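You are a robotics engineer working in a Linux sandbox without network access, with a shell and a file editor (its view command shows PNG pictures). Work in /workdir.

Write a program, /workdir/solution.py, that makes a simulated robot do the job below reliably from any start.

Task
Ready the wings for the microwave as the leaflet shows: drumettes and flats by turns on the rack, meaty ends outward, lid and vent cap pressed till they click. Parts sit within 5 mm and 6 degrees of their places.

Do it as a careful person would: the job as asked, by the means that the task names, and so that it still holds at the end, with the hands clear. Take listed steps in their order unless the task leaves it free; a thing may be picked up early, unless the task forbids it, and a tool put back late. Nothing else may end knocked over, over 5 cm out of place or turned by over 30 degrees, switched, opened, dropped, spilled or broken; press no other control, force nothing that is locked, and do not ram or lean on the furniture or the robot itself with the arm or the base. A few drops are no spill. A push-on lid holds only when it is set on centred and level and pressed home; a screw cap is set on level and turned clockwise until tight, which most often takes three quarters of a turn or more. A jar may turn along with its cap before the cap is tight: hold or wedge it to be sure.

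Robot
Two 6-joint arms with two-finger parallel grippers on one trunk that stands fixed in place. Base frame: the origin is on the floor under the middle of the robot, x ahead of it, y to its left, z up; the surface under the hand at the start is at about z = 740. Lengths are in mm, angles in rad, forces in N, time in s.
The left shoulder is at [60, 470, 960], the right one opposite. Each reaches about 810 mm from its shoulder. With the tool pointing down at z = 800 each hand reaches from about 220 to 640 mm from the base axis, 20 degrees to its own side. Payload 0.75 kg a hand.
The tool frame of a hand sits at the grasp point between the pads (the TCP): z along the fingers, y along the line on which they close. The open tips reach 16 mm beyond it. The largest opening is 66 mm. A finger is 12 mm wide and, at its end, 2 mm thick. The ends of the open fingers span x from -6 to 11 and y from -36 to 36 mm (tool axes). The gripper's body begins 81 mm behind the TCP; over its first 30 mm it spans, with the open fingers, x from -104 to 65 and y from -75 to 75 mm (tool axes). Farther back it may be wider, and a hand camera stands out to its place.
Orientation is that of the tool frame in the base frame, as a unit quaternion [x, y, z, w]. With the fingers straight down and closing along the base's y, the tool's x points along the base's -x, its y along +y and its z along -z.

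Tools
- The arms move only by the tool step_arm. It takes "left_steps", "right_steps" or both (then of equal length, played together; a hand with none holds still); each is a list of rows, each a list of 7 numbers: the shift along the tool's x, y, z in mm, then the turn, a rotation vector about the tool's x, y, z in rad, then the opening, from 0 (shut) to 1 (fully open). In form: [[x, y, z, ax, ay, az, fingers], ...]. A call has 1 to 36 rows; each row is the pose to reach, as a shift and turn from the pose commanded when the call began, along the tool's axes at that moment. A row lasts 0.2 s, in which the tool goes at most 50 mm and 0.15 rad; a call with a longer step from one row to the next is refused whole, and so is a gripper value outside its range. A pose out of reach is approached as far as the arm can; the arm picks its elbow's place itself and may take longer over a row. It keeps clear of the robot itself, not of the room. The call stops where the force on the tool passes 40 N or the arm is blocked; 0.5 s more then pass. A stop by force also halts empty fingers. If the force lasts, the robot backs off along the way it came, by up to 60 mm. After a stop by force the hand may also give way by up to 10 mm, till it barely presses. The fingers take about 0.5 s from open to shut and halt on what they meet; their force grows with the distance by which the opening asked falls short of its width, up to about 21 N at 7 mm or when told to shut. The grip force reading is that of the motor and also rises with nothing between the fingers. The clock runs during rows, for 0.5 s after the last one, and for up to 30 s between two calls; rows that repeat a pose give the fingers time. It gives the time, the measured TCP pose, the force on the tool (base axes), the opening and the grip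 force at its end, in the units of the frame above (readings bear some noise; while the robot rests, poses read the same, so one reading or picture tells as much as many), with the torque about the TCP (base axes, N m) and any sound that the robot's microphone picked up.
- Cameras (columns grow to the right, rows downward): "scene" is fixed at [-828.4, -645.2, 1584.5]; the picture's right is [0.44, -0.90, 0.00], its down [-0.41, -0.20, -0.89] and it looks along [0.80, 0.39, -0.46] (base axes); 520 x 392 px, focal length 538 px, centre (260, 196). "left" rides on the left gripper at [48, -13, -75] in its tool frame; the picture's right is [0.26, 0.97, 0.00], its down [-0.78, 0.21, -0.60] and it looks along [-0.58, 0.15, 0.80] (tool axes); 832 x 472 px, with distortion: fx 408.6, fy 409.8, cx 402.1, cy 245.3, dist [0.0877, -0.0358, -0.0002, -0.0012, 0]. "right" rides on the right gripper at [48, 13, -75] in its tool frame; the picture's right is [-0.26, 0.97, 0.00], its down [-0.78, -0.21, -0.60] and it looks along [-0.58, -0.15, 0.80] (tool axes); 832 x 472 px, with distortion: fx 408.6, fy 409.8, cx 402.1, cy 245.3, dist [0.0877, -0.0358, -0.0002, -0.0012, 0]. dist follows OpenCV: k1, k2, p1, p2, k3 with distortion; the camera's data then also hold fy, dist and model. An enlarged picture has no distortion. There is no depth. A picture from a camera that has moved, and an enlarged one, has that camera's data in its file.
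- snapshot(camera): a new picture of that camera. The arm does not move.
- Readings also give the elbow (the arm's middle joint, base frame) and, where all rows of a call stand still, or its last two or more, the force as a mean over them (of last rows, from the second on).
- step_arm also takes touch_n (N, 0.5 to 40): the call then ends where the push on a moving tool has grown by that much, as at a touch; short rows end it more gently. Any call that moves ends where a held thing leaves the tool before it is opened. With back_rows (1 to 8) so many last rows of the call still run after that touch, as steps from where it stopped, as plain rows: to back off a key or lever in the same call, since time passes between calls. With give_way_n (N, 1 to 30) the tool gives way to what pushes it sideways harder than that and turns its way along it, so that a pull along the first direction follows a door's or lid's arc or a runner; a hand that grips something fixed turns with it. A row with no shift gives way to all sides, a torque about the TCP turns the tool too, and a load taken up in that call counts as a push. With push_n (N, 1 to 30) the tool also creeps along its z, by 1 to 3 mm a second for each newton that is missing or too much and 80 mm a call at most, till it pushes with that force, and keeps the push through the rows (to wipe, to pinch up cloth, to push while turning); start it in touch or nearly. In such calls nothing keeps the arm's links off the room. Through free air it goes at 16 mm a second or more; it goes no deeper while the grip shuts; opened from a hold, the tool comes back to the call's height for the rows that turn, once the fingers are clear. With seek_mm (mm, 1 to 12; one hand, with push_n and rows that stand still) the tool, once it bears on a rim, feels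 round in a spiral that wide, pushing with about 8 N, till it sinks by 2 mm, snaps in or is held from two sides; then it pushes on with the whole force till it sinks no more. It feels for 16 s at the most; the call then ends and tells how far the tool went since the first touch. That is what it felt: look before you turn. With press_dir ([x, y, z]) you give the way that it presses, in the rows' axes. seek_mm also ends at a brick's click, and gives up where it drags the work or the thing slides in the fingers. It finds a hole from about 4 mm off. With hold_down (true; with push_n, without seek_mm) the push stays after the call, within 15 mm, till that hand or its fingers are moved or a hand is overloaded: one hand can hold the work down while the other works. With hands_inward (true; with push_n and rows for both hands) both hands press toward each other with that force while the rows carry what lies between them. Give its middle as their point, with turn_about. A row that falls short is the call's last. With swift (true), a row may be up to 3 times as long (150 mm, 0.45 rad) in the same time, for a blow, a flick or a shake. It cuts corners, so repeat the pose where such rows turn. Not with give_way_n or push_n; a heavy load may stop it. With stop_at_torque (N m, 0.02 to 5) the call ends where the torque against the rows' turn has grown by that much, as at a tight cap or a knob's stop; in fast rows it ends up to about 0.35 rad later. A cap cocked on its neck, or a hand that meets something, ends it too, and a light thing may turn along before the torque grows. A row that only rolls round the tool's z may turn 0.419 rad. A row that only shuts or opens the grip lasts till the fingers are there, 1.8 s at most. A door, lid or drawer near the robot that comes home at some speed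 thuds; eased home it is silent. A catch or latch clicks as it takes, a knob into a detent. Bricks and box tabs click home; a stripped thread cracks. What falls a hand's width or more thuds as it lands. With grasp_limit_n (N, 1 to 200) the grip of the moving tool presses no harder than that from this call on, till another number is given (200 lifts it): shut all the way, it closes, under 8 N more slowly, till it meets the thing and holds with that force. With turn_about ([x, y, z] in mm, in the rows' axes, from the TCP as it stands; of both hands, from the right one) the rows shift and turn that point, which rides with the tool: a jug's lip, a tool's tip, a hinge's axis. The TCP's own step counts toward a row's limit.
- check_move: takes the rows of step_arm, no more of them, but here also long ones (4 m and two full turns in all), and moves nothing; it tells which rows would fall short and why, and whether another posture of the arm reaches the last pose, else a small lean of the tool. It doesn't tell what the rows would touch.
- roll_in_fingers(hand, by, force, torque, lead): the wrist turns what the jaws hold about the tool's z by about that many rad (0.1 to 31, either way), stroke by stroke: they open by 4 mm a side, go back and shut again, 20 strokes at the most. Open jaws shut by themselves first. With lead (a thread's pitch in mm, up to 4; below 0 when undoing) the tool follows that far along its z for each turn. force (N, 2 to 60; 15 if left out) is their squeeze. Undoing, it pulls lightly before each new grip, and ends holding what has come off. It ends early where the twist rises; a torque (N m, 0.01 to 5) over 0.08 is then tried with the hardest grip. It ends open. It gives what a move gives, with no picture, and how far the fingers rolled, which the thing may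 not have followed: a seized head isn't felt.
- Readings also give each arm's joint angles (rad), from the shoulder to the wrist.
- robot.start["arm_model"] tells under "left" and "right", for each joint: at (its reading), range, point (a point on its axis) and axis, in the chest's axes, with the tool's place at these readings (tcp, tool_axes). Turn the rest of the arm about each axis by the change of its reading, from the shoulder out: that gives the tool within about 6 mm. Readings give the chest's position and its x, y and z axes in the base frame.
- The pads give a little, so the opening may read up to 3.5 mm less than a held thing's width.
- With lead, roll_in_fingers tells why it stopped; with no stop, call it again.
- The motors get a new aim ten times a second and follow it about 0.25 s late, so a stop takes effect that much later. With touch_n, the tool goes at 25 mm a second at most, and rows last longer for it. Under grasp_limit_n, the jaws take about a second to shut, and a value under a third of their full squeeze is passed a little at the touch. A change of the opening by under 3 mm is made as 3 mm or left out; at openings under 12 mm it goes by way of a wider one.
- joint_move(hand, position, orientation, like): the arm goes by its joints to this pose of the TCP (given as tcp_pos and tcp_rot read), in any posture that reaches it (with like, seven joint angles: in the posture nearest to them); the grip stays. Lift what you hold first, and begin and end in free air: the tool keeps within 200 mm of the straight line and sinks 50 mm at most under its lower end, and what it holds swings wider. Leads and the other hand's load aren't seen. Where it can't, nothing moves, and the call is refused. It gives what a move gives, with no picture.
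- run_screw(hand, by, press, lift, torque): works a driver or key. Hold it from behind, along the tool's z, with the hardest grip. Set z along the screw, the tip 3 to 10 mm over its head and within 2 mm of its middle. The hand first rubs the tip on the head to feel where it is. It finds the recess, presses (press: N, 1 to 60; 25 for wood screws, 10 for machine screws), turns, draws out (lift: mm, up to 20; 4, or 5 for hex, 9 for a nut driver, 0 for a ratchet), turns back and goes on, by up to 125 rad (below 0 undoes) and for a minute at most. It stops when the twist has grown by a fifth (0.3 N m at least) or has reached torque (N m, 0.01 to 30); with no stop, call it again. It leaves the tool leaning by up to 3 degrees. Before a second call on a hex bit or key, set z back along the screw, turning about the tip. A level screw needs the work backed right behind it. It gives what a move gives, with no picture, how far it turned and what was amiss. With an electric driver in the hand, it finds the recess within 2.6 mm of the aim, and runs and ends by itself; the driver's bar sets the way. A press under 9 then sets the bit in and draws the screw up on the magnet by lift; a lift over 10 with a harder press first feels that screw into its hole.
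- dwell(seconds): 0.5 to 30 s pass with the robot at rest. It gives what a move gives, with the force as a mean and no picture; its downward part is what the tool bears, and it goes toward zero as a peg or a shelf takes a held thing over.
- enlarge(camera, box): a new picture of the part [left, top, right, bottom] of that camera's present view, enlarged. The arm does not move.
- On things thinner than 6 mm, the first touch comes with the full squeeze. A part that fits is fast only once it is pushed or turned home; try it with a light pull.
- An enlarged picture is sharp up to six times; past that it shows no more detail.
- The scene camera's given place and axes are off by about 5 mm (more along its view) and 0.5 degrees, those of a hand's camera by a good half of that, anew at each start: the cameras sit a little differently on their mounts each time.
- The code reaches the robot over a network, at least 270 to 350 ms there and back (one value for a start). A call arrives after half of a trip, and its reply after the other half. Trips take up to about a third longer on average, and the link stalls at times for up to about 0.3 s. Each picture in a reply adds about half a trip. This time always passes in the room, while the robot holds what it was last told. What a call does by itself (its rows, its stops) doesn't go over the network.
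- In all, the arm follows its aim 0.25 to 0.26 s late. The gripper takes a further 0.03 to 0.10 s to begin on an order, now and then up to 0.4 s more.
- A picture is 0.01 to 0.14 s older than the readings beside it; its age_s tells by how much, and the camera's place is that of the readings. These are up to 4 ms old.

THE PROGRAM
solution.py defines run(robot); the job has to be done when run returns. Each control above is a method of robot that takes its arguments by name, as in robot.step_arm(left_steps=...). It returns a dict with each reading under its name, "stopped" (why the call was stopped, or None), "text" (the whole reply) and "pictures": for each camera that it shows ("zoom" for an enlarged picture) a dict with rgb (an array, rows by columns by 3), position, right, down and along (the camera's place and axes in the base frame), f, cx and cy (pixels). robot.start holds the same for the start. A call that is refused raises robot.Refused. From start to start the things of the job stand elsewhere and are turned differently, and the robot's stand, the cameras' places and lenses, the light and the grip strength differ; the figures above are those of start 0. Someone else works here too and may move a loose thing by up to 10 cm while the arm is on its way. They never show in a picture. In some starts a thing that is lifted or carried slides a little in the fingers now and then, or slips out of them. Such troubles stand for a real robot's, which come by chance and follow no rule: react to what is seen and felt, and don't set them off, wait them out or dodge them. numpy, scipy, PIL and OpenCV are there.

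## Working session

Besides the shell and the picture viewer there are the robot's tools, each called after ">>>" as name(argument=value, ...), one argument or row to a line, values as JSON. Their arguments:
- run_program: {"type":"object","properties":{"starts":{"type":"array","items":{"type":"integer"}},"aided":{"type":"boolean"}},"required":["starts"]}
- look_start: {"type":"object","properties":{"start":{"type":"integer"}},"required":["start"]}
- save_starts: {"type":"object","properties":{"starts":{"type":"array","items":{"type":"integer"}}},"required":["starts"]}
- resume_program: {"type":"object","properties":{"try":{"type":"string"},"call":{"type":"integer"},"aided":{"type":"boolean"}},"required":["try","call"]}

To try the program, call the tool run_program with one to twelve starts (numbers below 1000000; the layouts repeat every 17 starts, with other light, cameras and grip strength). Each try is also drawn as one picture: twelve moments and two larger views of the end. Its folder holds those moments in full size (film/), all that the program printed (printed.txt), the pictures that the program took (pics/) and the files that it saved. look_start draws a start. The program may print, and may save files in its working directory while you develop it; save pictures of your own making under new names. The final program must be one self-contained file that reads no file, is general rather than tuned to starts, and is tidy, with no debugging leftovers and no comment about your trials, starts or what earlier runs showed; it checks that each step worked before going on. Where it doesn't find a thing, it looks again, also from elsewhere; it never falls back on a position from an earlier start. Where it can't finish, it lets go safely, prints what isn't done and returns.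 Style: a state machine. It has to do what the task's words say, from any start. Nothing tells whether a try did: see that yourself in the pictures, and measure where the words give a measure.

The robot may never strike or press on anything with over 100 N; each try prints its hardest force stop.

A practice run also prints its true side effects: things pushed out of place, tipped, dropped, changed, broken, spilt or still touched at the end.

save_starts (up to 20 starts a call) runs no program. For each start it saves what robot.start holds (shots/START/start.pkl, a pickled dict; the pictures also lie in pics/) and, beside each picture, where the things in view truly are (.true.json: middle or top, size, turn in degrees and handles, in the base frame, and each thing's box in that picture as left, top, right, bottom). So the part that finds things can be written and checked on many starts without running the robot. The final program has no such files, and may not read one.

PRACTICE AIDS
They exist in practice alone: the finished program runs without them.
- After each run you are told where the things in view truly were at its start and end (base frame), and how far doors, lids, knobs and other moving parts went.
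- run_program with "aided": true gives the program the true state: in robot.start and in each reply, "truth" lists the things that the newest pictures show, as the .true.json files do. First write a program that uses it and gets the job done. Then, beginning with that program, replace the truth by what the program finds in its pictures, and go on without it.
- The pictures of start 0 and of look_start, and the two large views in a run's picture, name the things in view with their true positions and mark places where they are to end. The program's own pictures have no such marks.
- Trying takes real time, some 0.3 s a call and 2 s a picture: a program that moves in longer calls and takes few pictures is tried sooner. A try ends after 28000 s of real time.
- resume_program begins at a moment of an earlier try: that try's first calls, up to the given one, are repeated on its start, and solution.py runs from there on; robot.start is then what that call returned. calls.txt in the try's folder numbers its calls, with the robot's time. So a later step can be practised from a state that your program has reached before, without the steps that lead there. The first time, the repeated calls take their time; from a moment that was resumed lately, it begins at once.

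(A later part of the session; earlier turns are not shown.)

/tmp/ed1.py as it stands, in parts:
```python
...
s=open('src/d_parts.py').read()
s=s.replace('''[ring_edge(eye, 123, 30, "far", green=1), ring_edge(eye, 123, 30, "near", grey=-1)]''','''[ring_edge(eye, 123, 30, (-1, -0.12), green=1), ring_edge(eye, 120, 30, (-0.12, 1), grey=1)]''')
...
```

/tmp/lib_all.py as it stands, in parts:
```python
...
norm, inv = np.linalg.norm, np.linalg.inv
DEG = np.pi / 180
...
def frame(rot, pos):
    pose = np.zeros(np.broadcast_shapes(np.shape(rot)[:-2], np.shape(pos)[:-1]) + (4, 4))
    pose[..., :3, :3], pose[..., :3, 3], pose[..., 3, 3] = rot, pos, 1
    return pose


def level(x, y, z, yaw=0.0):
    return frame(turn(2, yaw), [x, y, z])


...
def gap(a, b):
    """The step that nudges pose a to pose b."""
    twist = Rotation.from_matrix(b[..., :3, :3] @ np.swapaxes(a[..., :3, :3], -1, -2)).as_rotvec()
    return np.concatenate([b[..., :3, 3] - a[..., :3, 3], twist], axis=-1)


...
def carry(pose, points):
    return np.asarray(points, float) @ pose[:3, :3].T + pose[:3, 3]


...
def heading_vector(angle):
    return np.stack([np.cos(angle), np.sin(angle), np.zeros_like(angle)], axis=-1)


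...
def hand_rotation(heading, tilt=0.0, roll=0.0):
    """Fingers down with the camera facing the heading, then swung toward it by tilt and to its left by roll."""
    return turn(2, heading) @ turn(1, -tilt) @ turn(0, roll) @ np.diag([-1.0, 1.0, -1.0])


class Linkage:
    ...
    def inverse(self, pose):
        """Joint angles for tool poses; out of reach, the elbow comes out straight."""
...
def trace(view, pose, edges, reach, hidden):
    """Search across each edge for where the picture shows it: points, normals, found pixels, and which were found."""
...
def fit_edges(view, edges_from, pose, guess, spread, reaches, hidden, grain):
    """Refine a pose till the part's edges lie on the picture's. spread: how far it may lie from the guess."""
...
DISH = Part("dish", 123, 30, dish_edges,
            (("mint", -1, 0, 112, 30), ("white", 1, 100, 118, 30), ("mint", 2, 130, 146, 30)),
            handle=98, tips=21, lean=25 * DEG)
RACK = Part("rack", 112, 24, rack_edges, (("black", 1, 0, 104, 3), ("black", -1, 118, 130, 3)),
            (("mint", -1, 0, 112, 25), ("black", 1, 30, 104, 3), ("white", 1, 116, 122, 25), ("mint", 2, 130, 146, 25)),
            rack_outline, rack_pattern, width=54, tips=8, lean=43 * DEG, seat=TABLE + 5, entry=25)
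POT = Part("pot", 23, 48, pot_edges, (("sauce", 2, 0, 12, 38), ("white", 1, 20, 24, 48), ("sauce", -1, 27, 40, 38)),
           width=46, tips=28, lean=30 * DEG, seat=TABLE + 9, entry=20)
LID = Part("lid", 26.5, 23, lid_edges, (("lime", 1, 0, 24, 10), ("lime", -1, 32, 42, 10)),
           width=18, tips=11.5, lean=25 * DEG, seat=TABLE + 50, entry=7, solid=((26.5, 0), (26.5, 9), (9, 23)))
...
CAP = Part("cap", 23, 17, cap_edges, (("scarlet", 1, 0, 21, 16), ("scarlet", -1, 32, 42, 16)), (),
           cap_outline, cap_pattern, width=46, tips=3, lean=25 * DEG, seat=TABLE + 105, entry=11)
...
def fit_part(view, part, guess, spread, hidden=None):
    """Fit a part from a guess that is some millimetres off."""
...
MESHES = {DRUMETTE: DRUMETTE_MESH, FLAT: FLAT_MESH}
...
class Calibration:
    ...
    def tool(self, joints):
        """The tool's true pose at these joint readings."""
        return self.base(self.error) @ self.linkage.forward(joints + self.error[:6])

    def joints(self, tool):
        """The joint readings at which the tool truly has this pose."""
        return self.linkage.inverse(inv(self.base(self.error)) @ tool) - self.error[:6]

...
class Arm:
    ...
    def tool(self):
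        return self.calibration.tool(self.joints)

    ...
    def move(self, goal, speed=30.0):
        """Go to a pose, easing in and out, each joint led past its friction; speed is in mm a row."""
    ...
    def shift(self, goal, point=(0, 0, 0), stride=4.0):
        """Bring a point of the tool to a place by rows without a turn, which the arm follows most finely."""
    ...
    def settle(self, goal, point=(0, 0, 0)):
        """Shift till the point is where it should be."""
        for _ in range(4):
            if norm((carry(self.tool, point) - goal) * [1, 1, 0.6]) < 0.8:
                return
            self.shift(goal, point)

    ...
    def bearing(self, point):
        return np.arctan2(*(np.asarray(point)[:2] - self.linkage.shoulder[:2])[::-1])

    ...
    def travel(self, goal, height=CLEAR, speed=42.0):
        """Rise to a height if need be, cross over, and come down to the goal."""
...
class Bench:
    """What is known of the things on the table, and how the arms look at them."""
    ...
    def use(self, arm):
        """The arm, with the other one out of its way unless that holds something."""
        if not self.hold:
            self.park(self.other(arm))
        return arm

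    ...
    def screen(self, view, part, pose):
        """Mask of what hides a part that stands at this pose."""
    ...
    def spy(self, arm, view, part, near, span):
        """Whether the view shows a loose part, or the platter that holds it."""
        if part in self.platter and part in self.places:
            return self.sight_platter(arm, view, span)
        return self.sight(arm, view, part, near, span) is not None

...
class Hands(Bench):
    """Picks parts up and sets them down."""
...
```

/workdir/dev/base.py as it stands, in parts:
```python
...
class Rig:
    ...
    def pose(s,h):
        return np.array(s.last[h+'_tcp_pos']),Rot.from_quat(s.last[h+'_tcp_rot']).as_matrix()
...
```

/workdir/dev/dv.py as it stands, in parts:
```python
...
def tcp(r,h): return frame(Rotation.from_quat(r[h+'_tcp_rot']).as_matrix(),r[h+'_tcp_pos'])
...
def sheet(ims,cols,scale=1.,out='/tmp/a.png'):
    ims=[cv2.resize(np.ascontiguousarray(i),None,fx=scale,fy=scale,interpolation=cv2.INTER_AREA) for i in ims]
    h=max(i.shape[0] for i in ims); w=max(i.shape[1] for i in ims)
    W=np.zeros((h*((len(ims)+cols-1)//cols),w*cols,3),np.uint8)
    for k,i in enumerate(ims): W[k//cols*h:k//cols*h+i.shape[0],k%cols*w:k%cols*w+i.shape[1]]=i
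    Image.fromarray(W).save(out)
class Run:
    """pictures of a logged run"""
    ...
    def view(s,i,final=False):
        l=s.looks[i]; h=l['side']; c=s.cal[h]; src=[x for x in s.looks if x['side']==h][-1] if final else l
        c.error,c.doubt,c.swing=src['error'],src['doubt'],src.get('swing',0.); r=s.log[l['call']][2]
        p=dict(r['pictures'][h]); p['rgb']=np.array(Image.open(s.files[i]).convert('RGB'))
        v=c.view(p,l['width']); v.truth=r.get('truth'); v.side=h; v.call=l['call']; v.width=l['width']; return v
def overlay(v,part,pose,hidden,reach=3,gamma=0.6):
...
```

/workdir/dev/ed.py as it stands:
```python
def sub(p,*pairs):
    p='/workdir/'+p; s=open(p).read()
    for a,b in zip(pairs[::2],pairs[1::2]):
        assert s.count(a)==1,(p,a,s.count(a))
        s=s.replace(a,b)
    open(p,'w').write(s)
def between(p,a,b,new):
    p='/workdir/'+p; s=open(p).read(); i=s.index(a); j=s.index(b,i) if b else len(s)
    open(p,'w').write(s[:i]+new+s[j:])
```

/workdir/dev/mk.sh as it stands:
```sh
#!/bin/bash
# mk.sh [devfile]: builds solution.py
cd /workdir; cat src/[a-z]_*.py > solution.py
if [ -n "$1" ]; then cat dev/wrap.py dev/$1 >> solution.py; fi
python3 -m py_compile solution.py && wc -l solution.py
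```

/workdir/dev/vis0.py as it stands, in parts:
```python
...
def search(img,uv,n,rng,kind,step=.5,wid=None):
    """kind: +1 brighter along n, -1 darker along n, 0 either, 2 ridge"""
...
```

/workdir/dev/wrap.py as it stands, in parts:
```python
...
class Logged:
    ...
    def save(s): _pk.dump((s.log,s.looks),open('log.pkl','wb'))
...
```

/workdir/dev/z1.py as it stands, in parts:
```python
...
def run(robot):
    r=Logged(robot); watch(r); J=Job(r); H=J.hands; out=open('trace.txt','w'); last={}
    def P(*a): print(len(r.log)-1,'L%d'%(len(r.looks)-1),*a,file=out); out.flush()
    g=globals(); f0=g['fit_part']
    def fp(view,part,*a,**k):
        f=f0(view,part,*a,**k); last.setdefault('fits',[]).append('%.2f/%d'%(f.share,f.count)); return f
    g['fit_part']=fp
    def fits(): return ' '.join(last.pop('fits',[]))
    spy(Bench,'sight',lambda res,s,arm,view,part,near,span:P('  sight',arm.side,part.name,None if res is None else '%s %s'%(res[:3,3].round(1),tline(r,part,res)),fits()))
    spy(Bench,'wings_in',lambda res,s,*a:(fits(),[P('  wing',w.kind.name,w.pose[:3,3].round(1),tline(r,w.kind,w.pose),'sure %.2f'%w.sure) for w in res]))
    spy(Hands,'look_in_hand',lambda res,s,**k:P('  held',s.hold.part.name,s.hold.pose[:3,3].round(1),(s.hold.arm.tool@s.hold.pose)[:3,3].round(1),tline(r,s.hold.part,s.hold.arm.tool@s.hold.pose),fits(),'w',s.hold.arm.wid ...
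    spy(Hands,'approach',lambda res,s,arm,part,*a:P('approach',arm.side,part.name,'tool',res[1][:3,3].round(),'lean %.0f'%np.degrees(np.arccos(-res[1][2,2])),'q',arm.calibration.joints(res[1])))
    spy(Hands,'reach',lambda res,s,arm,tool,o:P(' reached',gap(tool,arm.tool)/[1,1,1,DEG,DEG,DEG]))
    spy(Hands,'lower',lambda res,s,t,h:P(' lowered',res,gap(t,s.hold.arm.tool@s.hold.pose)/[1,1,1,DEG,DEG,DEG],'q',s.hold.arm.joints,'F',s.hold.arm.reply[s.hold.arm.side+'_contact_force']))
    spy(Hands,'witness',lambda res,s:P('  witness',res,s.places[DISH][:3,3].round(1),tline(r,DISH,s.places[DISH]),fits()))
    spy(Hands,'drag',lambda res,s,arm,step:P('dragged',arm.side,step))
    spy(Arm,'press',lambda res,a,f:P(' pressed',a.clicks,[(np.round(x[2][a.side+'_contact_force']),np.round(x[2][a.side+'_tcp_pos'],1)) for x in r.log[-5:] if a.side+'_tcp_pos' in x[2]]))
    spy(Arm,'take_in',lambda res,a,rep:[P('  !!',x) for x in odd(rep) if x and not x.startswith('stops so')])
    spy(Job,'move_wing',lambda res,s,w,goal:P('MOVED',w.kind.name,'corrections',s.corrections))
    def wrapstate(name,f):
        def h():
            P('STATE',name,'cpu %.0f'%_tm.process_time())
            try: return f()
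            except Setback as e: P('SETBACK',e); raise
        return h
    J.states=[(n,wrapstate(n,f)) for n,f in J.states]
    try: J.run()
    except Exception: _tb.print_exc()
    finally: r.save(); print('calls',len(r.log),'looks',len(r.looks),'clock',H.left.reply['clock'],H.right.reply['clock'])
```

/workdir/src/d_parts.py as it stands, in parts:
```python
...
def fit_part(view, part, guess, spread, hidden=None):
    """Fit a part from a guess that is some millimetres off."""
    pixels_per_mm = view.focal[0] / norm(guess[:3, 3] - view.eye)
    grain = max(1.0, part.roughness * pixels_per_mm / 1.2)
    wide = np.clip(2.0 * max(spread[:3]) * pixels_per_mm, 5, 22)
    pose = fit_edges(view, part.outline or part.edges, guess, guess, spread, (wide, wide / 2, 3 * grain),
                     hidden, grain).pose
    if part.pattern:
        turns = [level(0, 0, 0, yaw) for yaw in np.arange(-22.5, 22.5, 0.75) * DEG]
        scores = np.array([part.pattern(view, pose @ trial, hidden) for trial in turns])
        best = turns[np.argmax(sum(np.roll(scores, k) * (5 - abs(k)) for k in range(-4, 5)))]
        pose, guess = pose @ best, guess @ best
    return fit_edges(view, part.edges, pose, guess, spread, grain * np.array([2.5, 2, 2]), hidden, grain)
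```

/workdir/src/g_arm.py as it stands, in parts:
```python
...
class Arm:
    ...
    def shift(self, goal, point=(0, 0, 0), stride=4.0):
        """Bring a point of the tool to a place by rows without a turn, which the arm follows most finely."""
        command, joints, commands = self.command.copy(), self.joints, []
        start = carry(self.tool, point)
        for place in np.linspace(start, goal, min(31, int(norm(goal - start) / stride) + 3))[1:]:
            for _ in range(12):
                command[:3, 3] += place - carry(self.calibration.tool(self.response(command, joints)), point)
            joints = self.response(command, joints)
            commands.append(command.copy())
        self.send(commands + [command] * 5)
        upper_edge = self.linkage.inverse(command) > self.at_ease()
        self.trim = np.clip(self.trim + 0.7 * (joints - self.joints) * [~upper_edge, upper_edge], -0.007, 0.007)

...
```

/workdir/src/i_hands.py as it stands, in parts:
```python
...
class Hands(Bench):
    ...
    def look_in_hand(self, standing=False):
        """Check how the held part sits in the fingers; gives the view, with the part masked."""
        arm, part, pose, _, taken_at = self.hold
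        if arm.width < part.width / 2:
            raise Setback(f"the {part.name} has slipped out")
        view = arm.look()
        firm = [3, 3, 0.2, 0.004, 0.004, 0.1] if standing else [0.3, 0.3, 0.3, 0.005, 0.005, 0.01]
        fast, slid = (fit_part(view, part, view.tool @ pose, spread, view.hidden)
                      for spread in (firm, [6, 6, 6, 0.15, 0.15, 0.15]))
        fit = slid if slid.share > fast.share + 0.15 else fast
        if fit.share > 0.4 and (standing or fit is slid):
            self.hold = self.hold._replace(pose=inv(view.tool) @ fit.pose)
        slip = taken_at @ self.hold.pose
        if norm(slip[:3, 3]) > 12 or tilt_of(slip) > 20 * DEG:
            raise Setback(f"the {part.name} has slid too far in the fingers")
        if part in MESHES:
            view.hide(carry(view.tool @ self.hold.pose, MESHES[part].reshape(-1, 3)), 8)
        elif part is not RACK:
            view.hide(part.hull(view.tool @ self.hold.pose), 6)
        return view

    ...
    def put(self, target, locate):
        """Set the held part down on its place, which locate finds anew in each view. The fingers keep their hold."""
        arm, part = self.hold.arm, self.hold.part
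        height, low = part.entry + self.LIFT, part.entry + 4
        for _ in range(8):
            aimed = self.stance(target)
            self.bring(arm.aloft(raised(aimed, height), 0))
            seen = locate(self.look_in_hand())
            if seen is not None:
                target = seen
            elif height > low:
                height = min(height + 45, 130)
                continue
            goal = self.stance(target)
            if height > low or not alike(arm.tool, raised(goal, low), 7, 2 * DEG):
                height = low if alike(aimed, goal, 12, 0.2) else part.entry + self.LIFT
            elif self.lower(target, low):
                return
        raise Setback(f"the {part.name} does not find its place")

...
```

```bash
cd /workdir && cat > dev/e14.py <<'E'
exec(open('/workdir/dev/dv.py').read())
import re
for run in sys.argv[1:]:
    R=Run(run); T=open(R.dir+'/trace.txt').read().split('\n'); foot=tgt=None; c0=None
    for l in T:
        m=re.match(r'(\d+) L(\d+)\s+held (lid|cap|pot) \[(.*?)\]',l)
        if m:
            if c0 and int(m.group(1))-c0>2 and tgt is not None:
                lk=R.looks[int(m.group(2))]; c=R.cal[lk['side']]; c.error=lk['error']; c.swing=lk.get('swing',0); s=''
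                rad=(tgt-c.linkage.shoulder)*[1,1,0]; rad/=norm(rad); B=np.array([rad,np.cross([0,0,1],rad),[0,0,1]])
                for k in range(c0-1,int(m.group(1))):
                    n,a,r=R.log[k]
                    if n=='step_arm': p=carry(c.tool(c.linkage.inverse(tcp(r,lk['side']))),foot); s+=' (%.1f %.1f %.1f)'%tuple(B@(p-tgt))
                print(run,m.group(3),m.group(1),s)
            foot=np.array(m.group(4).split(),float); c0=int(m.group(1)); part={'lid':LID,'cap':CAP,'pot':POT}[m.group(3)]
        m=re.match(r'(\d+) L(\d+)\s+sight right (rack|cover) \[(.*?)\]',l)
        if m and foot is not None: tgt=np.array(m.group(4).split(),float); tgt[2]=part.seat
        if 'lowered True' in l or 'STATE' in l: c0=tgt=None
E
python3 dev/e14.py 022_start20 022_start23 022_start19 022_start14 022_start22
```

```text
022_start20 pot 178  (-1.3 0.6 23.7) (-1.4 0.1 22.8) (-0.1 -0.1 23.1) (1.5 -0.0 0.7)
022_start20 lid 209  (-1.0 0.2 11.0) (-0.9 0.1 11.1) (1.1 1.5 2.7)
022_start20 cap 609  (0.9 -1.1 16.0) (-2.1 -0.4 14.0) (-1.1 -0.8 13.9) (-1.0 -0.6 13.3) (-0.8 -0.4 14.2) (3.5 0.8 11.2)
022_start20 cap 612  (3.5 0.8 11.2) (-0.2 -1.7 13.5) (2.1 -1.1 14.0)
022_start20 cap 616  (2.1 -1.1 14.0) (1.6 -0.5 14.4) (0.4 0.1 15.7) (1.5 -0.2 11.6)
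022_start20 cap 619  (1.5 -0.2 11.6) (-2.4 -1.1 12.8) (-1.4 -0.7 14.0)
022_start20 cap 623  (-1.7 -0.4 14.0) (-1.0 0.1 15.8) (0.2 -0.0 14.5) (2.3 0.4 11.2)
022_start20 cap 628  (2.3 0.4 11.2) (-1.3 -1.0 11.0) (0.0 -2.0 30.1) (0.1 -0.5 24.6) (1.2 0.5 17.4)
022_start20 cap 631  (1.4 0.2 17.4) (0.5 -0.1 15.2) (3.8 0.3 8.5)
022_start20 cap 634  (2.5 0.1 9.2) (-3.4 -0.9 13.1) (-0.3 -0.6 12.1)
022_start20 cap 639  (2.4 0.5 12.1) (0.7 -0.7 13.7) (0.6 -1.4 15.9) (-0.3 -0.1 14.4) (-0.0 -0.1 1.9)
022_start23 pot 237  (0.6 1.1 24.1) (-3.1 0.0 21.1) (0.6 -0.3 24.0) (0.0 -1.0 0.8)
022_start23 lid 271  (-1.3 -0.5 7.2) (-1.0 -0.1 10.3) (-0.9 -0.9 10.0) (-0.2 -0.9 12.9) (-1.2 0.4 9.0) (0.5 -0.6 1.0)
022_start23 cap 845  (0.7 0.1 16.9) (-0.9 0.5 14.8) (-0.4 -0.6 15.4) (3.6 -0.7 5.8)
022_start23 cap 848  (1.9 -0.7 6.2) (-2.2 0.5 13.7) (-0.3 -0.0 14.1)
022_start23 cap 852  (2.2 0.1 14.1) (0.6 0.9 14.0) (0.3 0.1 14.2) (0.5 -0.1 1.2)
022_start19 lid 219  (-0.6 -0.5 12.2) (-2.3 -0.7 10.9) (-0.6 1.2 10.9) (-2.2 -0.1 10.1) (-1.5 -0.1 10.5) (1.6 0.6 5.3)
022_start19 lid 222  (1.3 1.1 6.3) (-0.6 0.6 12.3) (-1.0 1.3 10.4)
022_start19 lid 225  (-1.0 1.3 10.4) (-0.9 0.3 10.7) (0.2 -0.3 2.2)
022_start19 cap 761  (0.6 0.1 16.1) (-0.3 0.4 14.8) (0.6 -0.4 0.9)
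022_start14 lid 270  (0.9 -0.3 6.2) (-3.7 0.2 5.8) (-1.2 0.5 9.9)
022_start14 cap 913  (2.1 -0.3 15.9) (-2.0 0.8 14.4) (1.5 0.4 15.2) (-0.3 0.1 15.3) (-0.0 -1.2 0.5)
022_start22 pot 318  (0.2 1.0 23.6) (-2.2 -0.2 22.7) (-1.5 0.0 23.5) (0.4 0.1 23.8) (0.4 0.5 0.0)
```

```bash
cd /workdir && cat > dev/z3.py <<'E'
def run(robot):
    r=Logged(robot); H=Hands(r); arm=H.use(H.right); rng=np.random.default_rng(1)
    for p,head,lean in (((420,-20,900),0,0),((370,0,900),-1.5,.33),((460,-70,870),0.8,.25),((370,-80,870),0,0),((440,-50,900),2,.1)):
        p=np.array(p,float); rot=hand_rotation(arm.bearing(p)+head-0.8*(head==0),lean)
        rad=heading_vector(arm.bearing(p)); B=np.array([rad,np.cross([0,0,1],rad),[0,0,1]])
        for mode in ('old','staged','staged'):
            arm.travel(frame(rot,p+[0,0,25]+rng.normal(0,2,3))); s=''
            def note():
                return ' (%.1f %.1f %.1f)'%tuple(B@(arm.tool[:3,3]-p))
            if mode=='old':
                arm.move(frame(rot,p+[0,0,4]),10); s+=note(); arm.settle(p+[0,0,4]); s+=note(); arm.shift(p+[0,0,-1],stride=2); s+=note()
            else:
                arm.move(frame(rot,p+[0,0,14]),10); s+=note()
                for z in (10,7,4,1.5,-1,-10): arm.shift(p+[0,0,z],stride=2); s+=note()
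            print(mode,arm.joints.round(1),s)
    r.save()
E
dev/mk.sh z3.py
```

```text
1640 solution.py
```

>>> run_program(
  starts=[20,23],
  aided=true,
)

```text
start 20: the program ran to its end; ended at 292 s after 136 calls; force stops 0; side effects: none; picture: runs/023_start20/film.png
truly, at the start (base frame, mm): round baking dish middle [411.0, -75.0, 755.0], turned -83.0 degrees; crisping rack middle [614.0, 288.0, 752.0], turned -106.0 degrees; barbecue drumette middle [302.0, 386.0, 762.0], turned 4.0 degrees; honey wing flat middle [395.0, 322.0, 760.0], turned -3.0 degrees; barbecue drumette middle [300.0, 194.0, 762.0], turned 178.0 degrees; honey wing flat middle [395.0, 257.0, 760.0], turned 2.0 degrees; barbecue drumette middle [301.0, 322.0, 762.0], turned -177.0 degrees; honey wing flat middle [395.0, 386.0, 760.0], turned -5.0 degrees; barbecue drumette middle [302.0, 258.0, 762.0], turned 5.0 degrees; honey wing flat middle [395.0, 193.0, 760.0], turned 176.0 degrees; sauce pot middle [316.0, -270.0, 764.0], turned 87.0 degrees; splash cover middle [512.0, -486.0, 787.0], turned 11.0 degrees; sauce pot lid middle [418.0, -282.0, 751.0], turned 101.0 degrees; vent cap middle [285.0, -447.0, 748.0], turned 38.0 degrees; wing pan middle [348.0, 290.0, 747.0], turned -90.0 degrees
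truly, at the end (base frame, mm): round baking dish middle [411.0, -75.0, 755.0], turned -83.0 degrees; crisping rack middle [614.0, 288.0, 752.0], turned -106.0 degrees; barbecue drumette middle [302.0, 386.0, 762.0], turned 4.0 degrees; honey wing flat middle [395.0, 322.0, 760.0], turned -3.0 degrees; barbecue drumette middle [300.0, 194.0, 762.0], turned 178.0 degrees; honey wing flat middle [395.0, 257.0, 760.0], turned 2.0 degrees; barbecue drumette middle [301.0, 322.0, 762.0], turned -177.0 degrees; honey wing flat middle [395.0, 386.0, 760.0], turned -5.0 degrees; barbecue drumette middle [302.0, 258.0, 762.0], turned 5.0 degrees; honey wing flat middle [395.0, 193.0, 760.0], turned 176.0 degrees; sauce pot middle [316.0, -270.0, 764.0], turned 87.0 degrees; splash cover middle [512.0, -486.0, 787.0], turned 11.0 degrees; sauce pot lid middle [418.0, -282.0, 751.0], turned 101.0 degrees; vent cap middle [285.0, -447.0, 748.0], turned 38.0 degrees; wing pan middle [348.0, 290.0, 747.0], turned -90.0 degrees; leaflet middle [831.0, -124.0, 873.0], turned -85.0 degrees
old [ 0.9  1.1  0.4 -0.   1.6  0.8]  (-0.2 -0.4 4.2) (-0.2 -0.4 4.2) (-0.3 0.8 0.1)
staged [ 0.9  1.1  0.4 -0.   1.6  0.8]  (-0.1 -0.7 14.8) (-0.7 -0.4 10.4) (-0.3 0.0 2.7) (-0.7 0.3 5.6) (0.7 0.1 0.3) (0.1 -0.2 0.7) (2.5 -0.1 -5.4)
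staged [ 0.9  1.1  0.4 -0.   1.6  0.8]  (1.3 1.1 14.5) (0.5 0.2 12.9) (0.6 -0.1 13.2) (-0.2 -0.3 2.7) (-1.4 -0.1 0.1) (1.5 0.3 -1.2) (0.8 -0.0 -8.6)
old [ 1.1  1.   0.6 -0.3  1.5  1.6]  (-0.3 0.1 2.4) (-0.4 0.2 4.0) (1.1 0.4 1.7)
staged [ 1.1  1.   0.7 -0.3  1.5  1.7]  (-0.4 1.2 15.2) (-0.0 0.9 9.2) (0.1 0.3 6.7) (-0.0 -0.1 5.3) (0.7 -0.3 2.1) (0.5 0.2 -1.2) (-0.6 0.1 -11.3)
staged [ 1.1  1.   0.7 -0.3  1.5  1.7]  (1.6 0.6 15.6) (0.4 0.3 9.7) (0.4 0.1 5.5) (0.4 0.5 4.7) (0.4 0.4 2.3) (-0.7 -0.1 -2.2) (0.3 0.2 -7.7)
old [ 0.7  0.9  0.9  0.2  1.1 -0.9]  (0.8 -0.8 5.7) (-0.1 -0.6 3.2) (-1.4 -0.0 -1.3)
staged [ 0.7  0.9  0.9  0.2  1.1 -0.9]  (0.8 0.3 16.6) (0.8 -0.2 11.5) (0.1 -0.2 7.4) (-0.2 -0.4 3.2) (-0.2 0.2 0.9) (-1.8 0.6 -0.8) (2.7 -1.1 -9.4)
staged [ 0.7  0.9  0.9  0.2  1.1 -1. ]  (-1.4 0.4 14.8) (-1.1 -1.2 7.8) (-1.3 -0.8 7.4) (0.9 0.2 4.7) (2.0 0.0 4.3) (-0.1 0.2 -1.0) (0.5 0.2 -9.9)
old [0.9 0.8 1.1 0.  1.2 0.8]  (0.9 0.8 5.8) (-0.0 0.0 3.1) (0.8 -0.4 0.5)
staged [0.9 0.8 1.1 0.  1.2 0.8]  (-0.4 0.5 16.0) (1.3 0.4 12.2) (0.8 -0.4 6.3) (-0.1 0.6 3.6) (-0.7 0.4 1.6) (-2.2 0.2 -2.1) (0.4 0.2 -10.0)
staged [0.9 0.8 1.2 0.  1.2 0.8]  (-0.4 0.2 12.4) (-0.3 0.0 10.5) (0.5 -0.2 6.8) (1.3 -0.1 4.2) (0.1 -0.1 1.4) (-0.5 -0.0 -1.8) (-0.3 0.2 -9.4)
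old [ 0.8  1.1  0.4  0.1  1.6 -2. ]  (-0.9 0.1 3.1) (0.0 0.6 4.0) (1.0 -0.5 0.8)
staged [ 0.8  1.1  0.5  0.1  1.6 -2. ]  (0.9 -0.3 17.1) (0.2 0.3 8.9) (-0.5 0.5 4.7) (-0.8 -0.9 0.7) (-0.2 0.5 -0.6) (2.6 0.3 -0.6) (1.1 0.1 -7.8)
staged [ 0.8  1.1  0.4  0.1  1.6 -2. ]  (-0.0 0.5 14.6) (-0.8 0.3 12.3) (0.5 0.3 6.0) (-0.7 -0.1 5.7) (0.8 -0.2 3.5) (0.7 1.6 1.5) (0.8 -0.4 -12.3)

start 23: the program ran to its end; ended at 301 s after 143 calls; force stops 0; side effects: none; picture: runs/023_start23/film.png
truly, at the start (base frame, mm): round baking dish middle [583.0, -77.0, 755.0], turned -75.0 degrees; crisping rack middle [688.0, 242.0, 752.0], turned -73.0 degrees; barbecue drumette middle [374.0, 356.0, 762.0], turned 1.0 degrees; honey wing flat middle [464.0, 288.0, 760.0], turned -6.0 degrees; barbecue drumette middle [365.0, 165.0, 762.0], turned 175.0 degrees; honey wing flat middle [462.0, 224.0, 760.0], turned -1.0 degrees; barbecue drumette middle [370.0, 292.0, 762.0], turned -180.0 degrees; honey wing flat middle [467.0, 352.0, 760.0], turned -8.0 degrees; barbecue drumette middle [369.0, 228.0, 762.0], turned 2.0 degrees; honey wing flat middle [460.0, 160.0, 760.0], turned 173.0 degrees; sauce pot middle [332.0, -544.0, 764.0], turned -23.0 degrees; splash cover middle [582.0, -423.0, 787.0], turned 177.0 degrees; sauce pot lid middle [372.0, -129.0, 751.0], turned 31.0 degrees; vent cap middle [361.0, -443.0, 748.0], turned -80.0 degrees; wing pan middle [417.0, 258.0, 747.0], turned -93.0 degrees
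truly, at the end (base frame, mm): round baking dish middle [583.0, -77.0, 755.0], turned -75.0 degrees; crisping rack middle [688.0, 242.0, 752.0], turned -73.0 degrees; barbecue drumette middle [374.0, 356.0, 762.0], turned 1.0 degrees; honey wing flat middle [464.0, 288.0, 760.0], turned -6.0 degrees; barbecue drumette middle [365.0, 165.0, 762.0], turned 175.0 degrees; honey wing flat middle [462.0, 224.0, 760.0], turned -1.0 degrees; barbecue drumette middle [370.0, 292.0, 762.0], turned -180.0 degrees; honey wing flat middle [467.0, 352.0, 760.0], turned -8.0 degrees; barbecue drumette middle [369.0, 228.0, 762.0], turned 2.0 degrees; honey wing flat middle [460.0, 160.0, 760.0], turned 173.0 degrees; sauce pot middle [332.0, -544.0, 764.0], turned -23.0 degrees; splash cover middle [582.0, -423.0, 787.0], turned 177.0 degrees; sauce pot lid middle [372.0, -129.0, 751.0], turned 31.0 degrees; vent cap middle [361.0, -443.0, 748.0], turned -80.0 degrees; wing pan middle [417.0, 258.0, 747.0], turned -93.0 degrees; leaflet middle [855.0, -178.0, 873.0], turned -89.0 degrees
old [ 0.9  1.1  0.4 -0.   1.6  0.8]  (-0.0 -0.4 5.4) (1.2 0.9 6.3) (0.3 -0.0 -0.5)
staged [0.9 1.1 0.4 0.  1.6 0.8]  (1.2 -0.5 14.0) (-0.1 -0.1 9.8) (0.4 0.1 10.2) (1.3 0.1 7.4) (0.6 -0.6 2.7) (0.4 -0.5 0.4) (-0.8 1.4 -10.1)
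staged [ 0.9  1.1  0.5 -0.   1.6  0.8]  (0.5 1.0 14.2) (0.1 -0.3 9.8) (-0.2 -0.3 6.8) (0.1 0.1 3.2) (0.1 0.2 3.6) (0.0 0.1 -1.8) (-1.5 -0.0 -9.2)
old [ 1.1  1.   0.6 -0.3  1.5  1.6]  (0.2 0.8 3.8) (0.2 0.6 3.5) (0.1 -0.5 -0.9)
staged [ 1.1  1.   0.6 -0.3  1.5  1.6]  (0.1 0.6 14.7) (0.7 0.4 11.1) (-0.4 0.4 5.2) (-0.2 0.3 3.7) (-0.4 -0.6 -0.5) (-0.8 -0.6 0.5) (0.6 2.0 -7.1)
staged [ 1.1  1.   0.7 -0.3  1.5  1.6]  (-0.5 -2.1 15.0) (-0.5 1.6 10.8) (-0.1 -0.4 5.7) (1.1 0.1 2.6) (0.1 0.1 2.1) (0.9 0.4 -0.4) (0.4 0.1 -8.4)
old [ 0.7  0.9  0.9  0.2  1.1 -0.9]  (0.1 0.1 5.6) (-0.5 -0.4 3.3) (-1.5 0.4 -4.6)
staged [ 0.7  0.9  0.9  0.2  1.1 -0.9]  (0.9 -0.8 16.9) (-0.5 -0.1 9.9) (0.9 0.1 8.1) (0.4 0.0 3.6) (-0.3 0.1 0.7) (-0.1 -0.1 -0.2) (0.2 -0.1 -9.0)
staged [ 0.7  0.9  0.9  0.2  1.1 -0.9]  (-1.4 -0.3 13.7) (-0.1 -0.8 10.2) (0.4 1.4 6.9) (0.1 -0.3 4.6) (0.4 -0.6 1.1) (-1.5 1.2 -3.8) (0.8 1.1 -8.6)
old [ 0.9  0.8  1.1 -0.   1.2  0.8]  (1.2 -0.4 5.2) (-0.4 -0.1 2.9) (-1.1 1.0 -0.5)
staged [ 0.9  0.8  1.1 -0.   1.2  0.8]  (0.2 0.3 15.5) (0.1 -0.6 12.2) (-0.0 -0.1 7.9) (0.2 0.2 3.3) (-0.7 0.2 0.4) (-0.8 0.1 -1.7) (1.9 -1.4 -9.4)
staged [0.9 0.8 1.2 0.  1.2 0.8]  (-0.4 -1.0 12.0) (-1.3 -0.8 9.2) (-0.6 0.3 6.8) (1.3 0.3 4.5) (-0.9 -1.2 0.1) (0.2 0.2 -1.8) (0.3 -0.4 -11.2)
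old [ 0.8  1.1  0.4  0.1  1.7 -2. ]  (1.5 -0.3 6.1) (-1.0 -0.9 1.0) (0.9 -0.4 0.8)
staged [ 0.8  1.1  0.5  0.1  1.6 -2. ]  (0.7 0.8 18.7) (0.1 -0.4 11.0) (0.5 -0.2 11.4) (0.8 -0.3 5.8) (0.3 -0.0 0.7) (0.0 0.1 -2.3) (1.3 0.2 -10.1)
staged [ 0.8  1.1  0.5  0.1  1.6 -2. ]  (0.2 -1.4 16.1) (0.5 -1.3 12.7) (0.6 0.5 10.3) (0.5 -0.5 3.5) (0.1 0.3 3.5) (0.2 -0.5 -2.8) (0.7 0.3 -9.6)
```

```bash
cd /workdir && cat > dev/e15.py <<'E'
exec(open('/workdir/dev/dv.py').read())
import re
ims=[]
for run,i in (('022_start14',160),('022_start14',174),('022_start19',155),('021_start8',122)):
    R=Run(run); T=open(R.dir+'/trace.txt').read().split('\n')
    l=[l for l in T if re.match(r'\d+ L%d\s+sight right rack \['%(i+1),l)][0]; print(l)
    v=R.view(i); c=v.pose.copy(); sh=R.looks[i]['shift']
    t=[t for t in v.truth if t['name']=='crisping rack'][0]
    xy=np.array(re.search(r'rack \[(.*?)\]',l).group(1).split(),float); yaw=np.radians(t['yaw']+float(re.search(r'yaw (\S+)',l).group(1)))
    p=level(*xy,yaw); B=Bench.__new__(Bench); B.places={RACK:p}; B.platter=[DISH,RACK,POT,LID]
    hid=B.screen(v,RACK,p); f=fit_part(v,RACK,p,[6,6,1.5,.008,.008,.05],hid); print(f.share,f.count,gap(p,f.pose)/[1,1,1,DEG,DEG,DEG])
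    ims.append(overlay(v,RACK,f.pose,hid,gamma=.5)[:360,150:650])
sheet(ims,2,1.5)
E
python3 dev/e15.py; grep "L13[0-3] " runs/022_start19/trace.txt | cut -c1-180
```

```text
786 L161   sight right rack [410.1 -61.7 745. ] err [1.1 3.3 0. ] yaw 0.5 tilt 0.0/0 0.77/145
0.2076271186440678 49 [-1.86 -0.2   0.98 -0.2  -0.63  5.22]
855 L175   sight right rack [410.  -61.6 745. ] err [1.  3.4 0. ] yaw 0.5 tilt 0.0/0 0.77/96
0.24719101123595505 44 [-1.69 -0.27  1.7  -0.23 -0.49 -4.51]
706 L156   sight right rack [373.8 -86.3 745. ] err [ 4.8 -5.3  0. ] yaw -0.7 tilt 0.0/0 0.82/127
0.35784313725490197 73 [ 0.1   0.1  -0.51  0.02  0.03  6.81]
568 L123   sight right rack [446.7 -43.5 745. ] err [-7.3  9.5  0. ] yaw 1.1 tilt 0.0/0 0.80/264
0.389937106918239 124 [-1.61  0.21  0.79 -0.44 -0.53 -0.79]
581 L130   held flat [-1.5  0.3 25.5] [ 319.8 -132.5  762.4] err [ 3.8 -3.5  0.4] yaw -0.6 tilt 0.1/0 0.74/35 0.76/37 w 32.6
581 L130   sight right dish [370.8 -86.9 740. ] err [ 4.8 -4.9  0. ] yaw -1.2 tilt 0.0/0 0.84/31
583 L131   held flat [-2.6  0.4 28. ] [ 320.4 -131.7  747.2] err [ 4.4 -2.7 -1.8] yaw 1.2 tilt 9.1/0 0.65/31 0.82/40 w 32.6
584 L131  lowered False [-0.42  0.31  9.34  7.31 -1.73  2.09] q [0.92 0.74 1.55 0.03 0.88 0.19] F [-1.0, -0.1, -4.2]
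586 L132   held flat [-2.6  0.4 28. ] [ 319.  -132.5  762. ] err [ 4.  -5.5  4. ] yaw 1.3 tilt 0.2/10 0.86/43 0.80/39 w 32.6
586 L132   sight right dish [370.5 -86.6 740. ] err [ 4.5 -4.6  0. ] yaw -1.2 tilt 0.0/0 0.97/34
590 L133   held flat [-2.6  0.4 28. ] [ 319.6 -132.2  750.1] err [ 3.6 -5.2  2.1] yaw 1.4 tilt 0.0/7 0.76/37 0.78/38 w 32.6
590 L133  lowered True [ 0.34 -0.05  1.08 -0.03  0.01  0.06] q [ 0.94  0.84  1.42 -0.03  1.04  0.28] F [1.0, 1.9, -1.7]
593 L133 MOVED flat corrections 0
593 L133 STATE flats on the rack cpu 53
```

View /tmp/a.png

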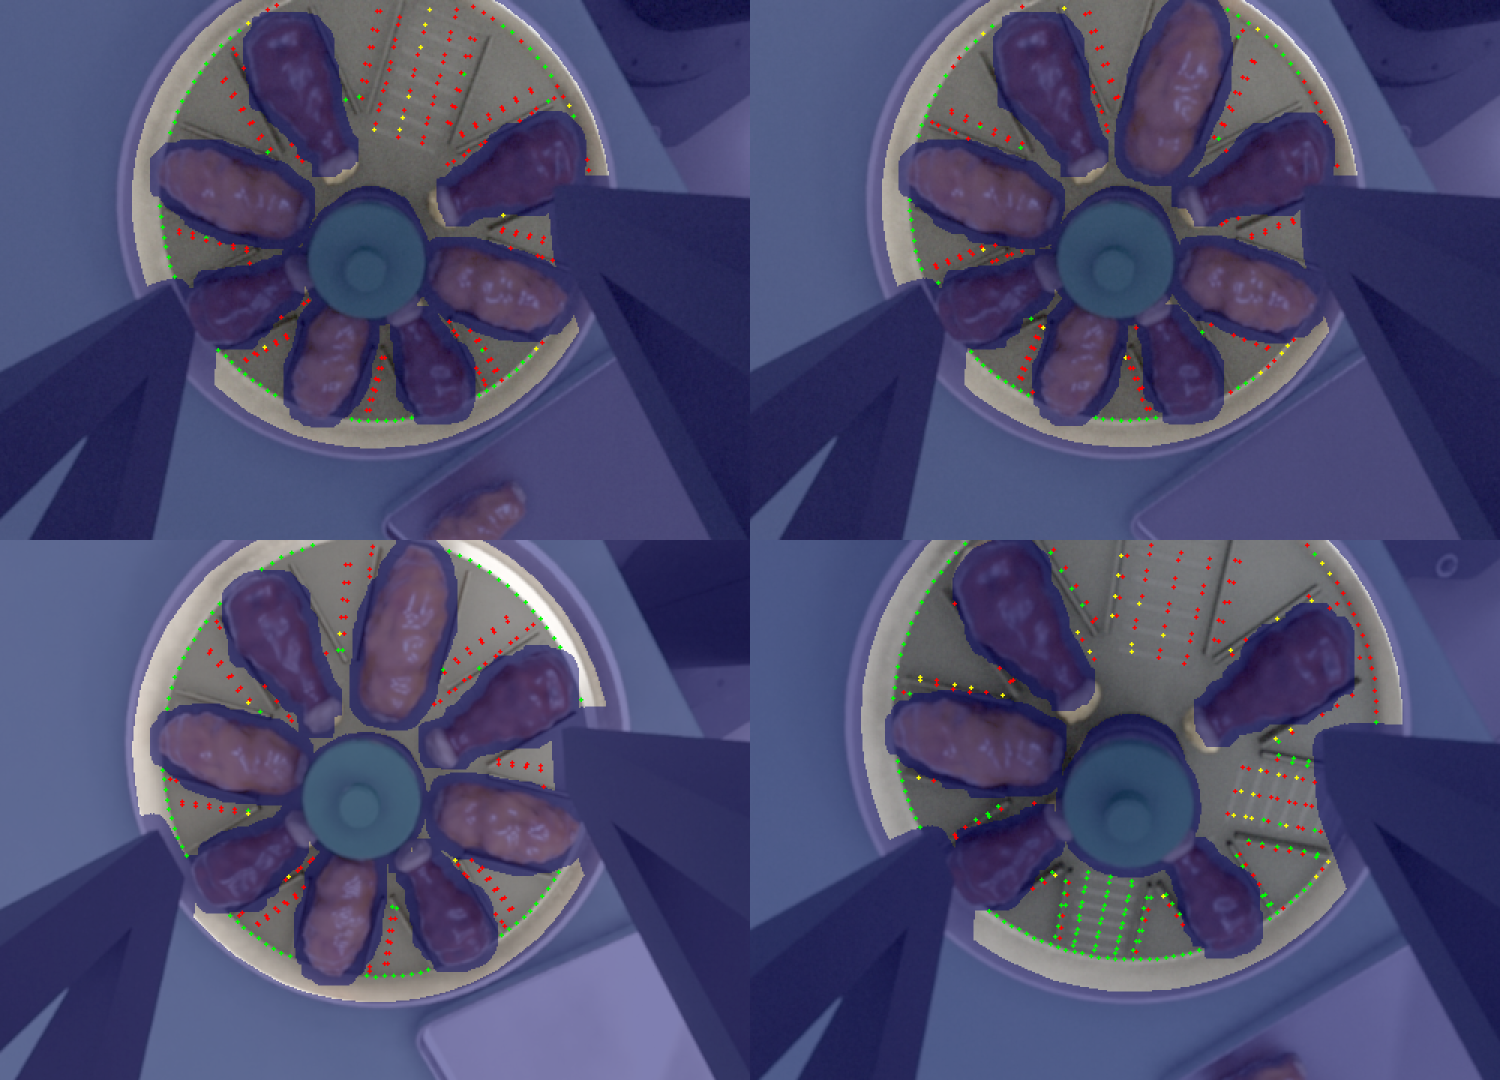

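```bash
cd /workdir && cat > /tmp/ed3.py <<'E'
exec(open('/workdir/dev/ed.py').read())
sub('src/d_parts.py','''    if part.pattern:
''','''    starts = [(pose, guess)]
    if part.pattern:
''','''        pose, guess = pose @ best, guess @ best
    return fit_edges(view, part.edges, pose, guess, spread, grain * np.array([2.5, 2, 2]), hidden, grain)
''','''        starts += [(pose @ best, guess @ best), (guess, guess)]
    return max((fit_edges(view, part.edges, *start, spread, grain * np.array([2.5, 2, 2]), hidden, grain)
                for start in starts), key=lambda fit: fit.share)
''')
sub('src/i_hands.py','fit = slid if slid.share > fast.share + 0.15 else fast','fit = slid if slid.share > fast.share + (0.22 if part in MESHES else 0.15) else fast','''        for _ in range(8):
            aimed = self.stance''','''        for _ in range(12):
            aimed = self.stance''')
sub('dev/z1.py',"    spy(Hands,'drag'","    spy(Bench,'align',lambda res,s:P('aligned',[np.degrees(a.calibration.swing).round(2) for a in s.arms]))\n    spy(Hands,'drag'")
E
python3 /tmp/ed3.py; python3 dev/e15.py; dev/mk.sh z1.py
```

```text
786 L161   sight right rack [410.1 -61.7 745. ] err [1.1 3.3 0. ] yaw 0.5 tilt 0.0/0 0.77/145
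0.6600985221674877 134 [-0.01  0.04 -0.57 -0.16  0.06 -0.05]
855 L175   sight right rack [410.  -61.6 745. ] err [1.  3.4 0. ] yaw 0.5 tilt 0.0/0 0.77/96
0.7062937062937062 101 [ 0.35 -0.12 -0.57 -0.11  0.05 -0.01]
706 L156   sight right rack [373.8 -86.3 745. ] err [ 4.8 -5.3  0. ] yaw -0.7 tilt 0.0/0 0.82/127
0.7861635220125787 125 [ 0.06  0.1  -0.46  0.06 -0.01  0.01]
568 L123   sight right rack [446.7 -43.5 745. ] err [-7.3  9.5  0. ] yaw 1.1 tilt 0.0/0 0.80/264
0.7188498402555911 225 [-0.03  0.14 -0.66 -0.08  0.01  0.08]
1661 solution.py
```

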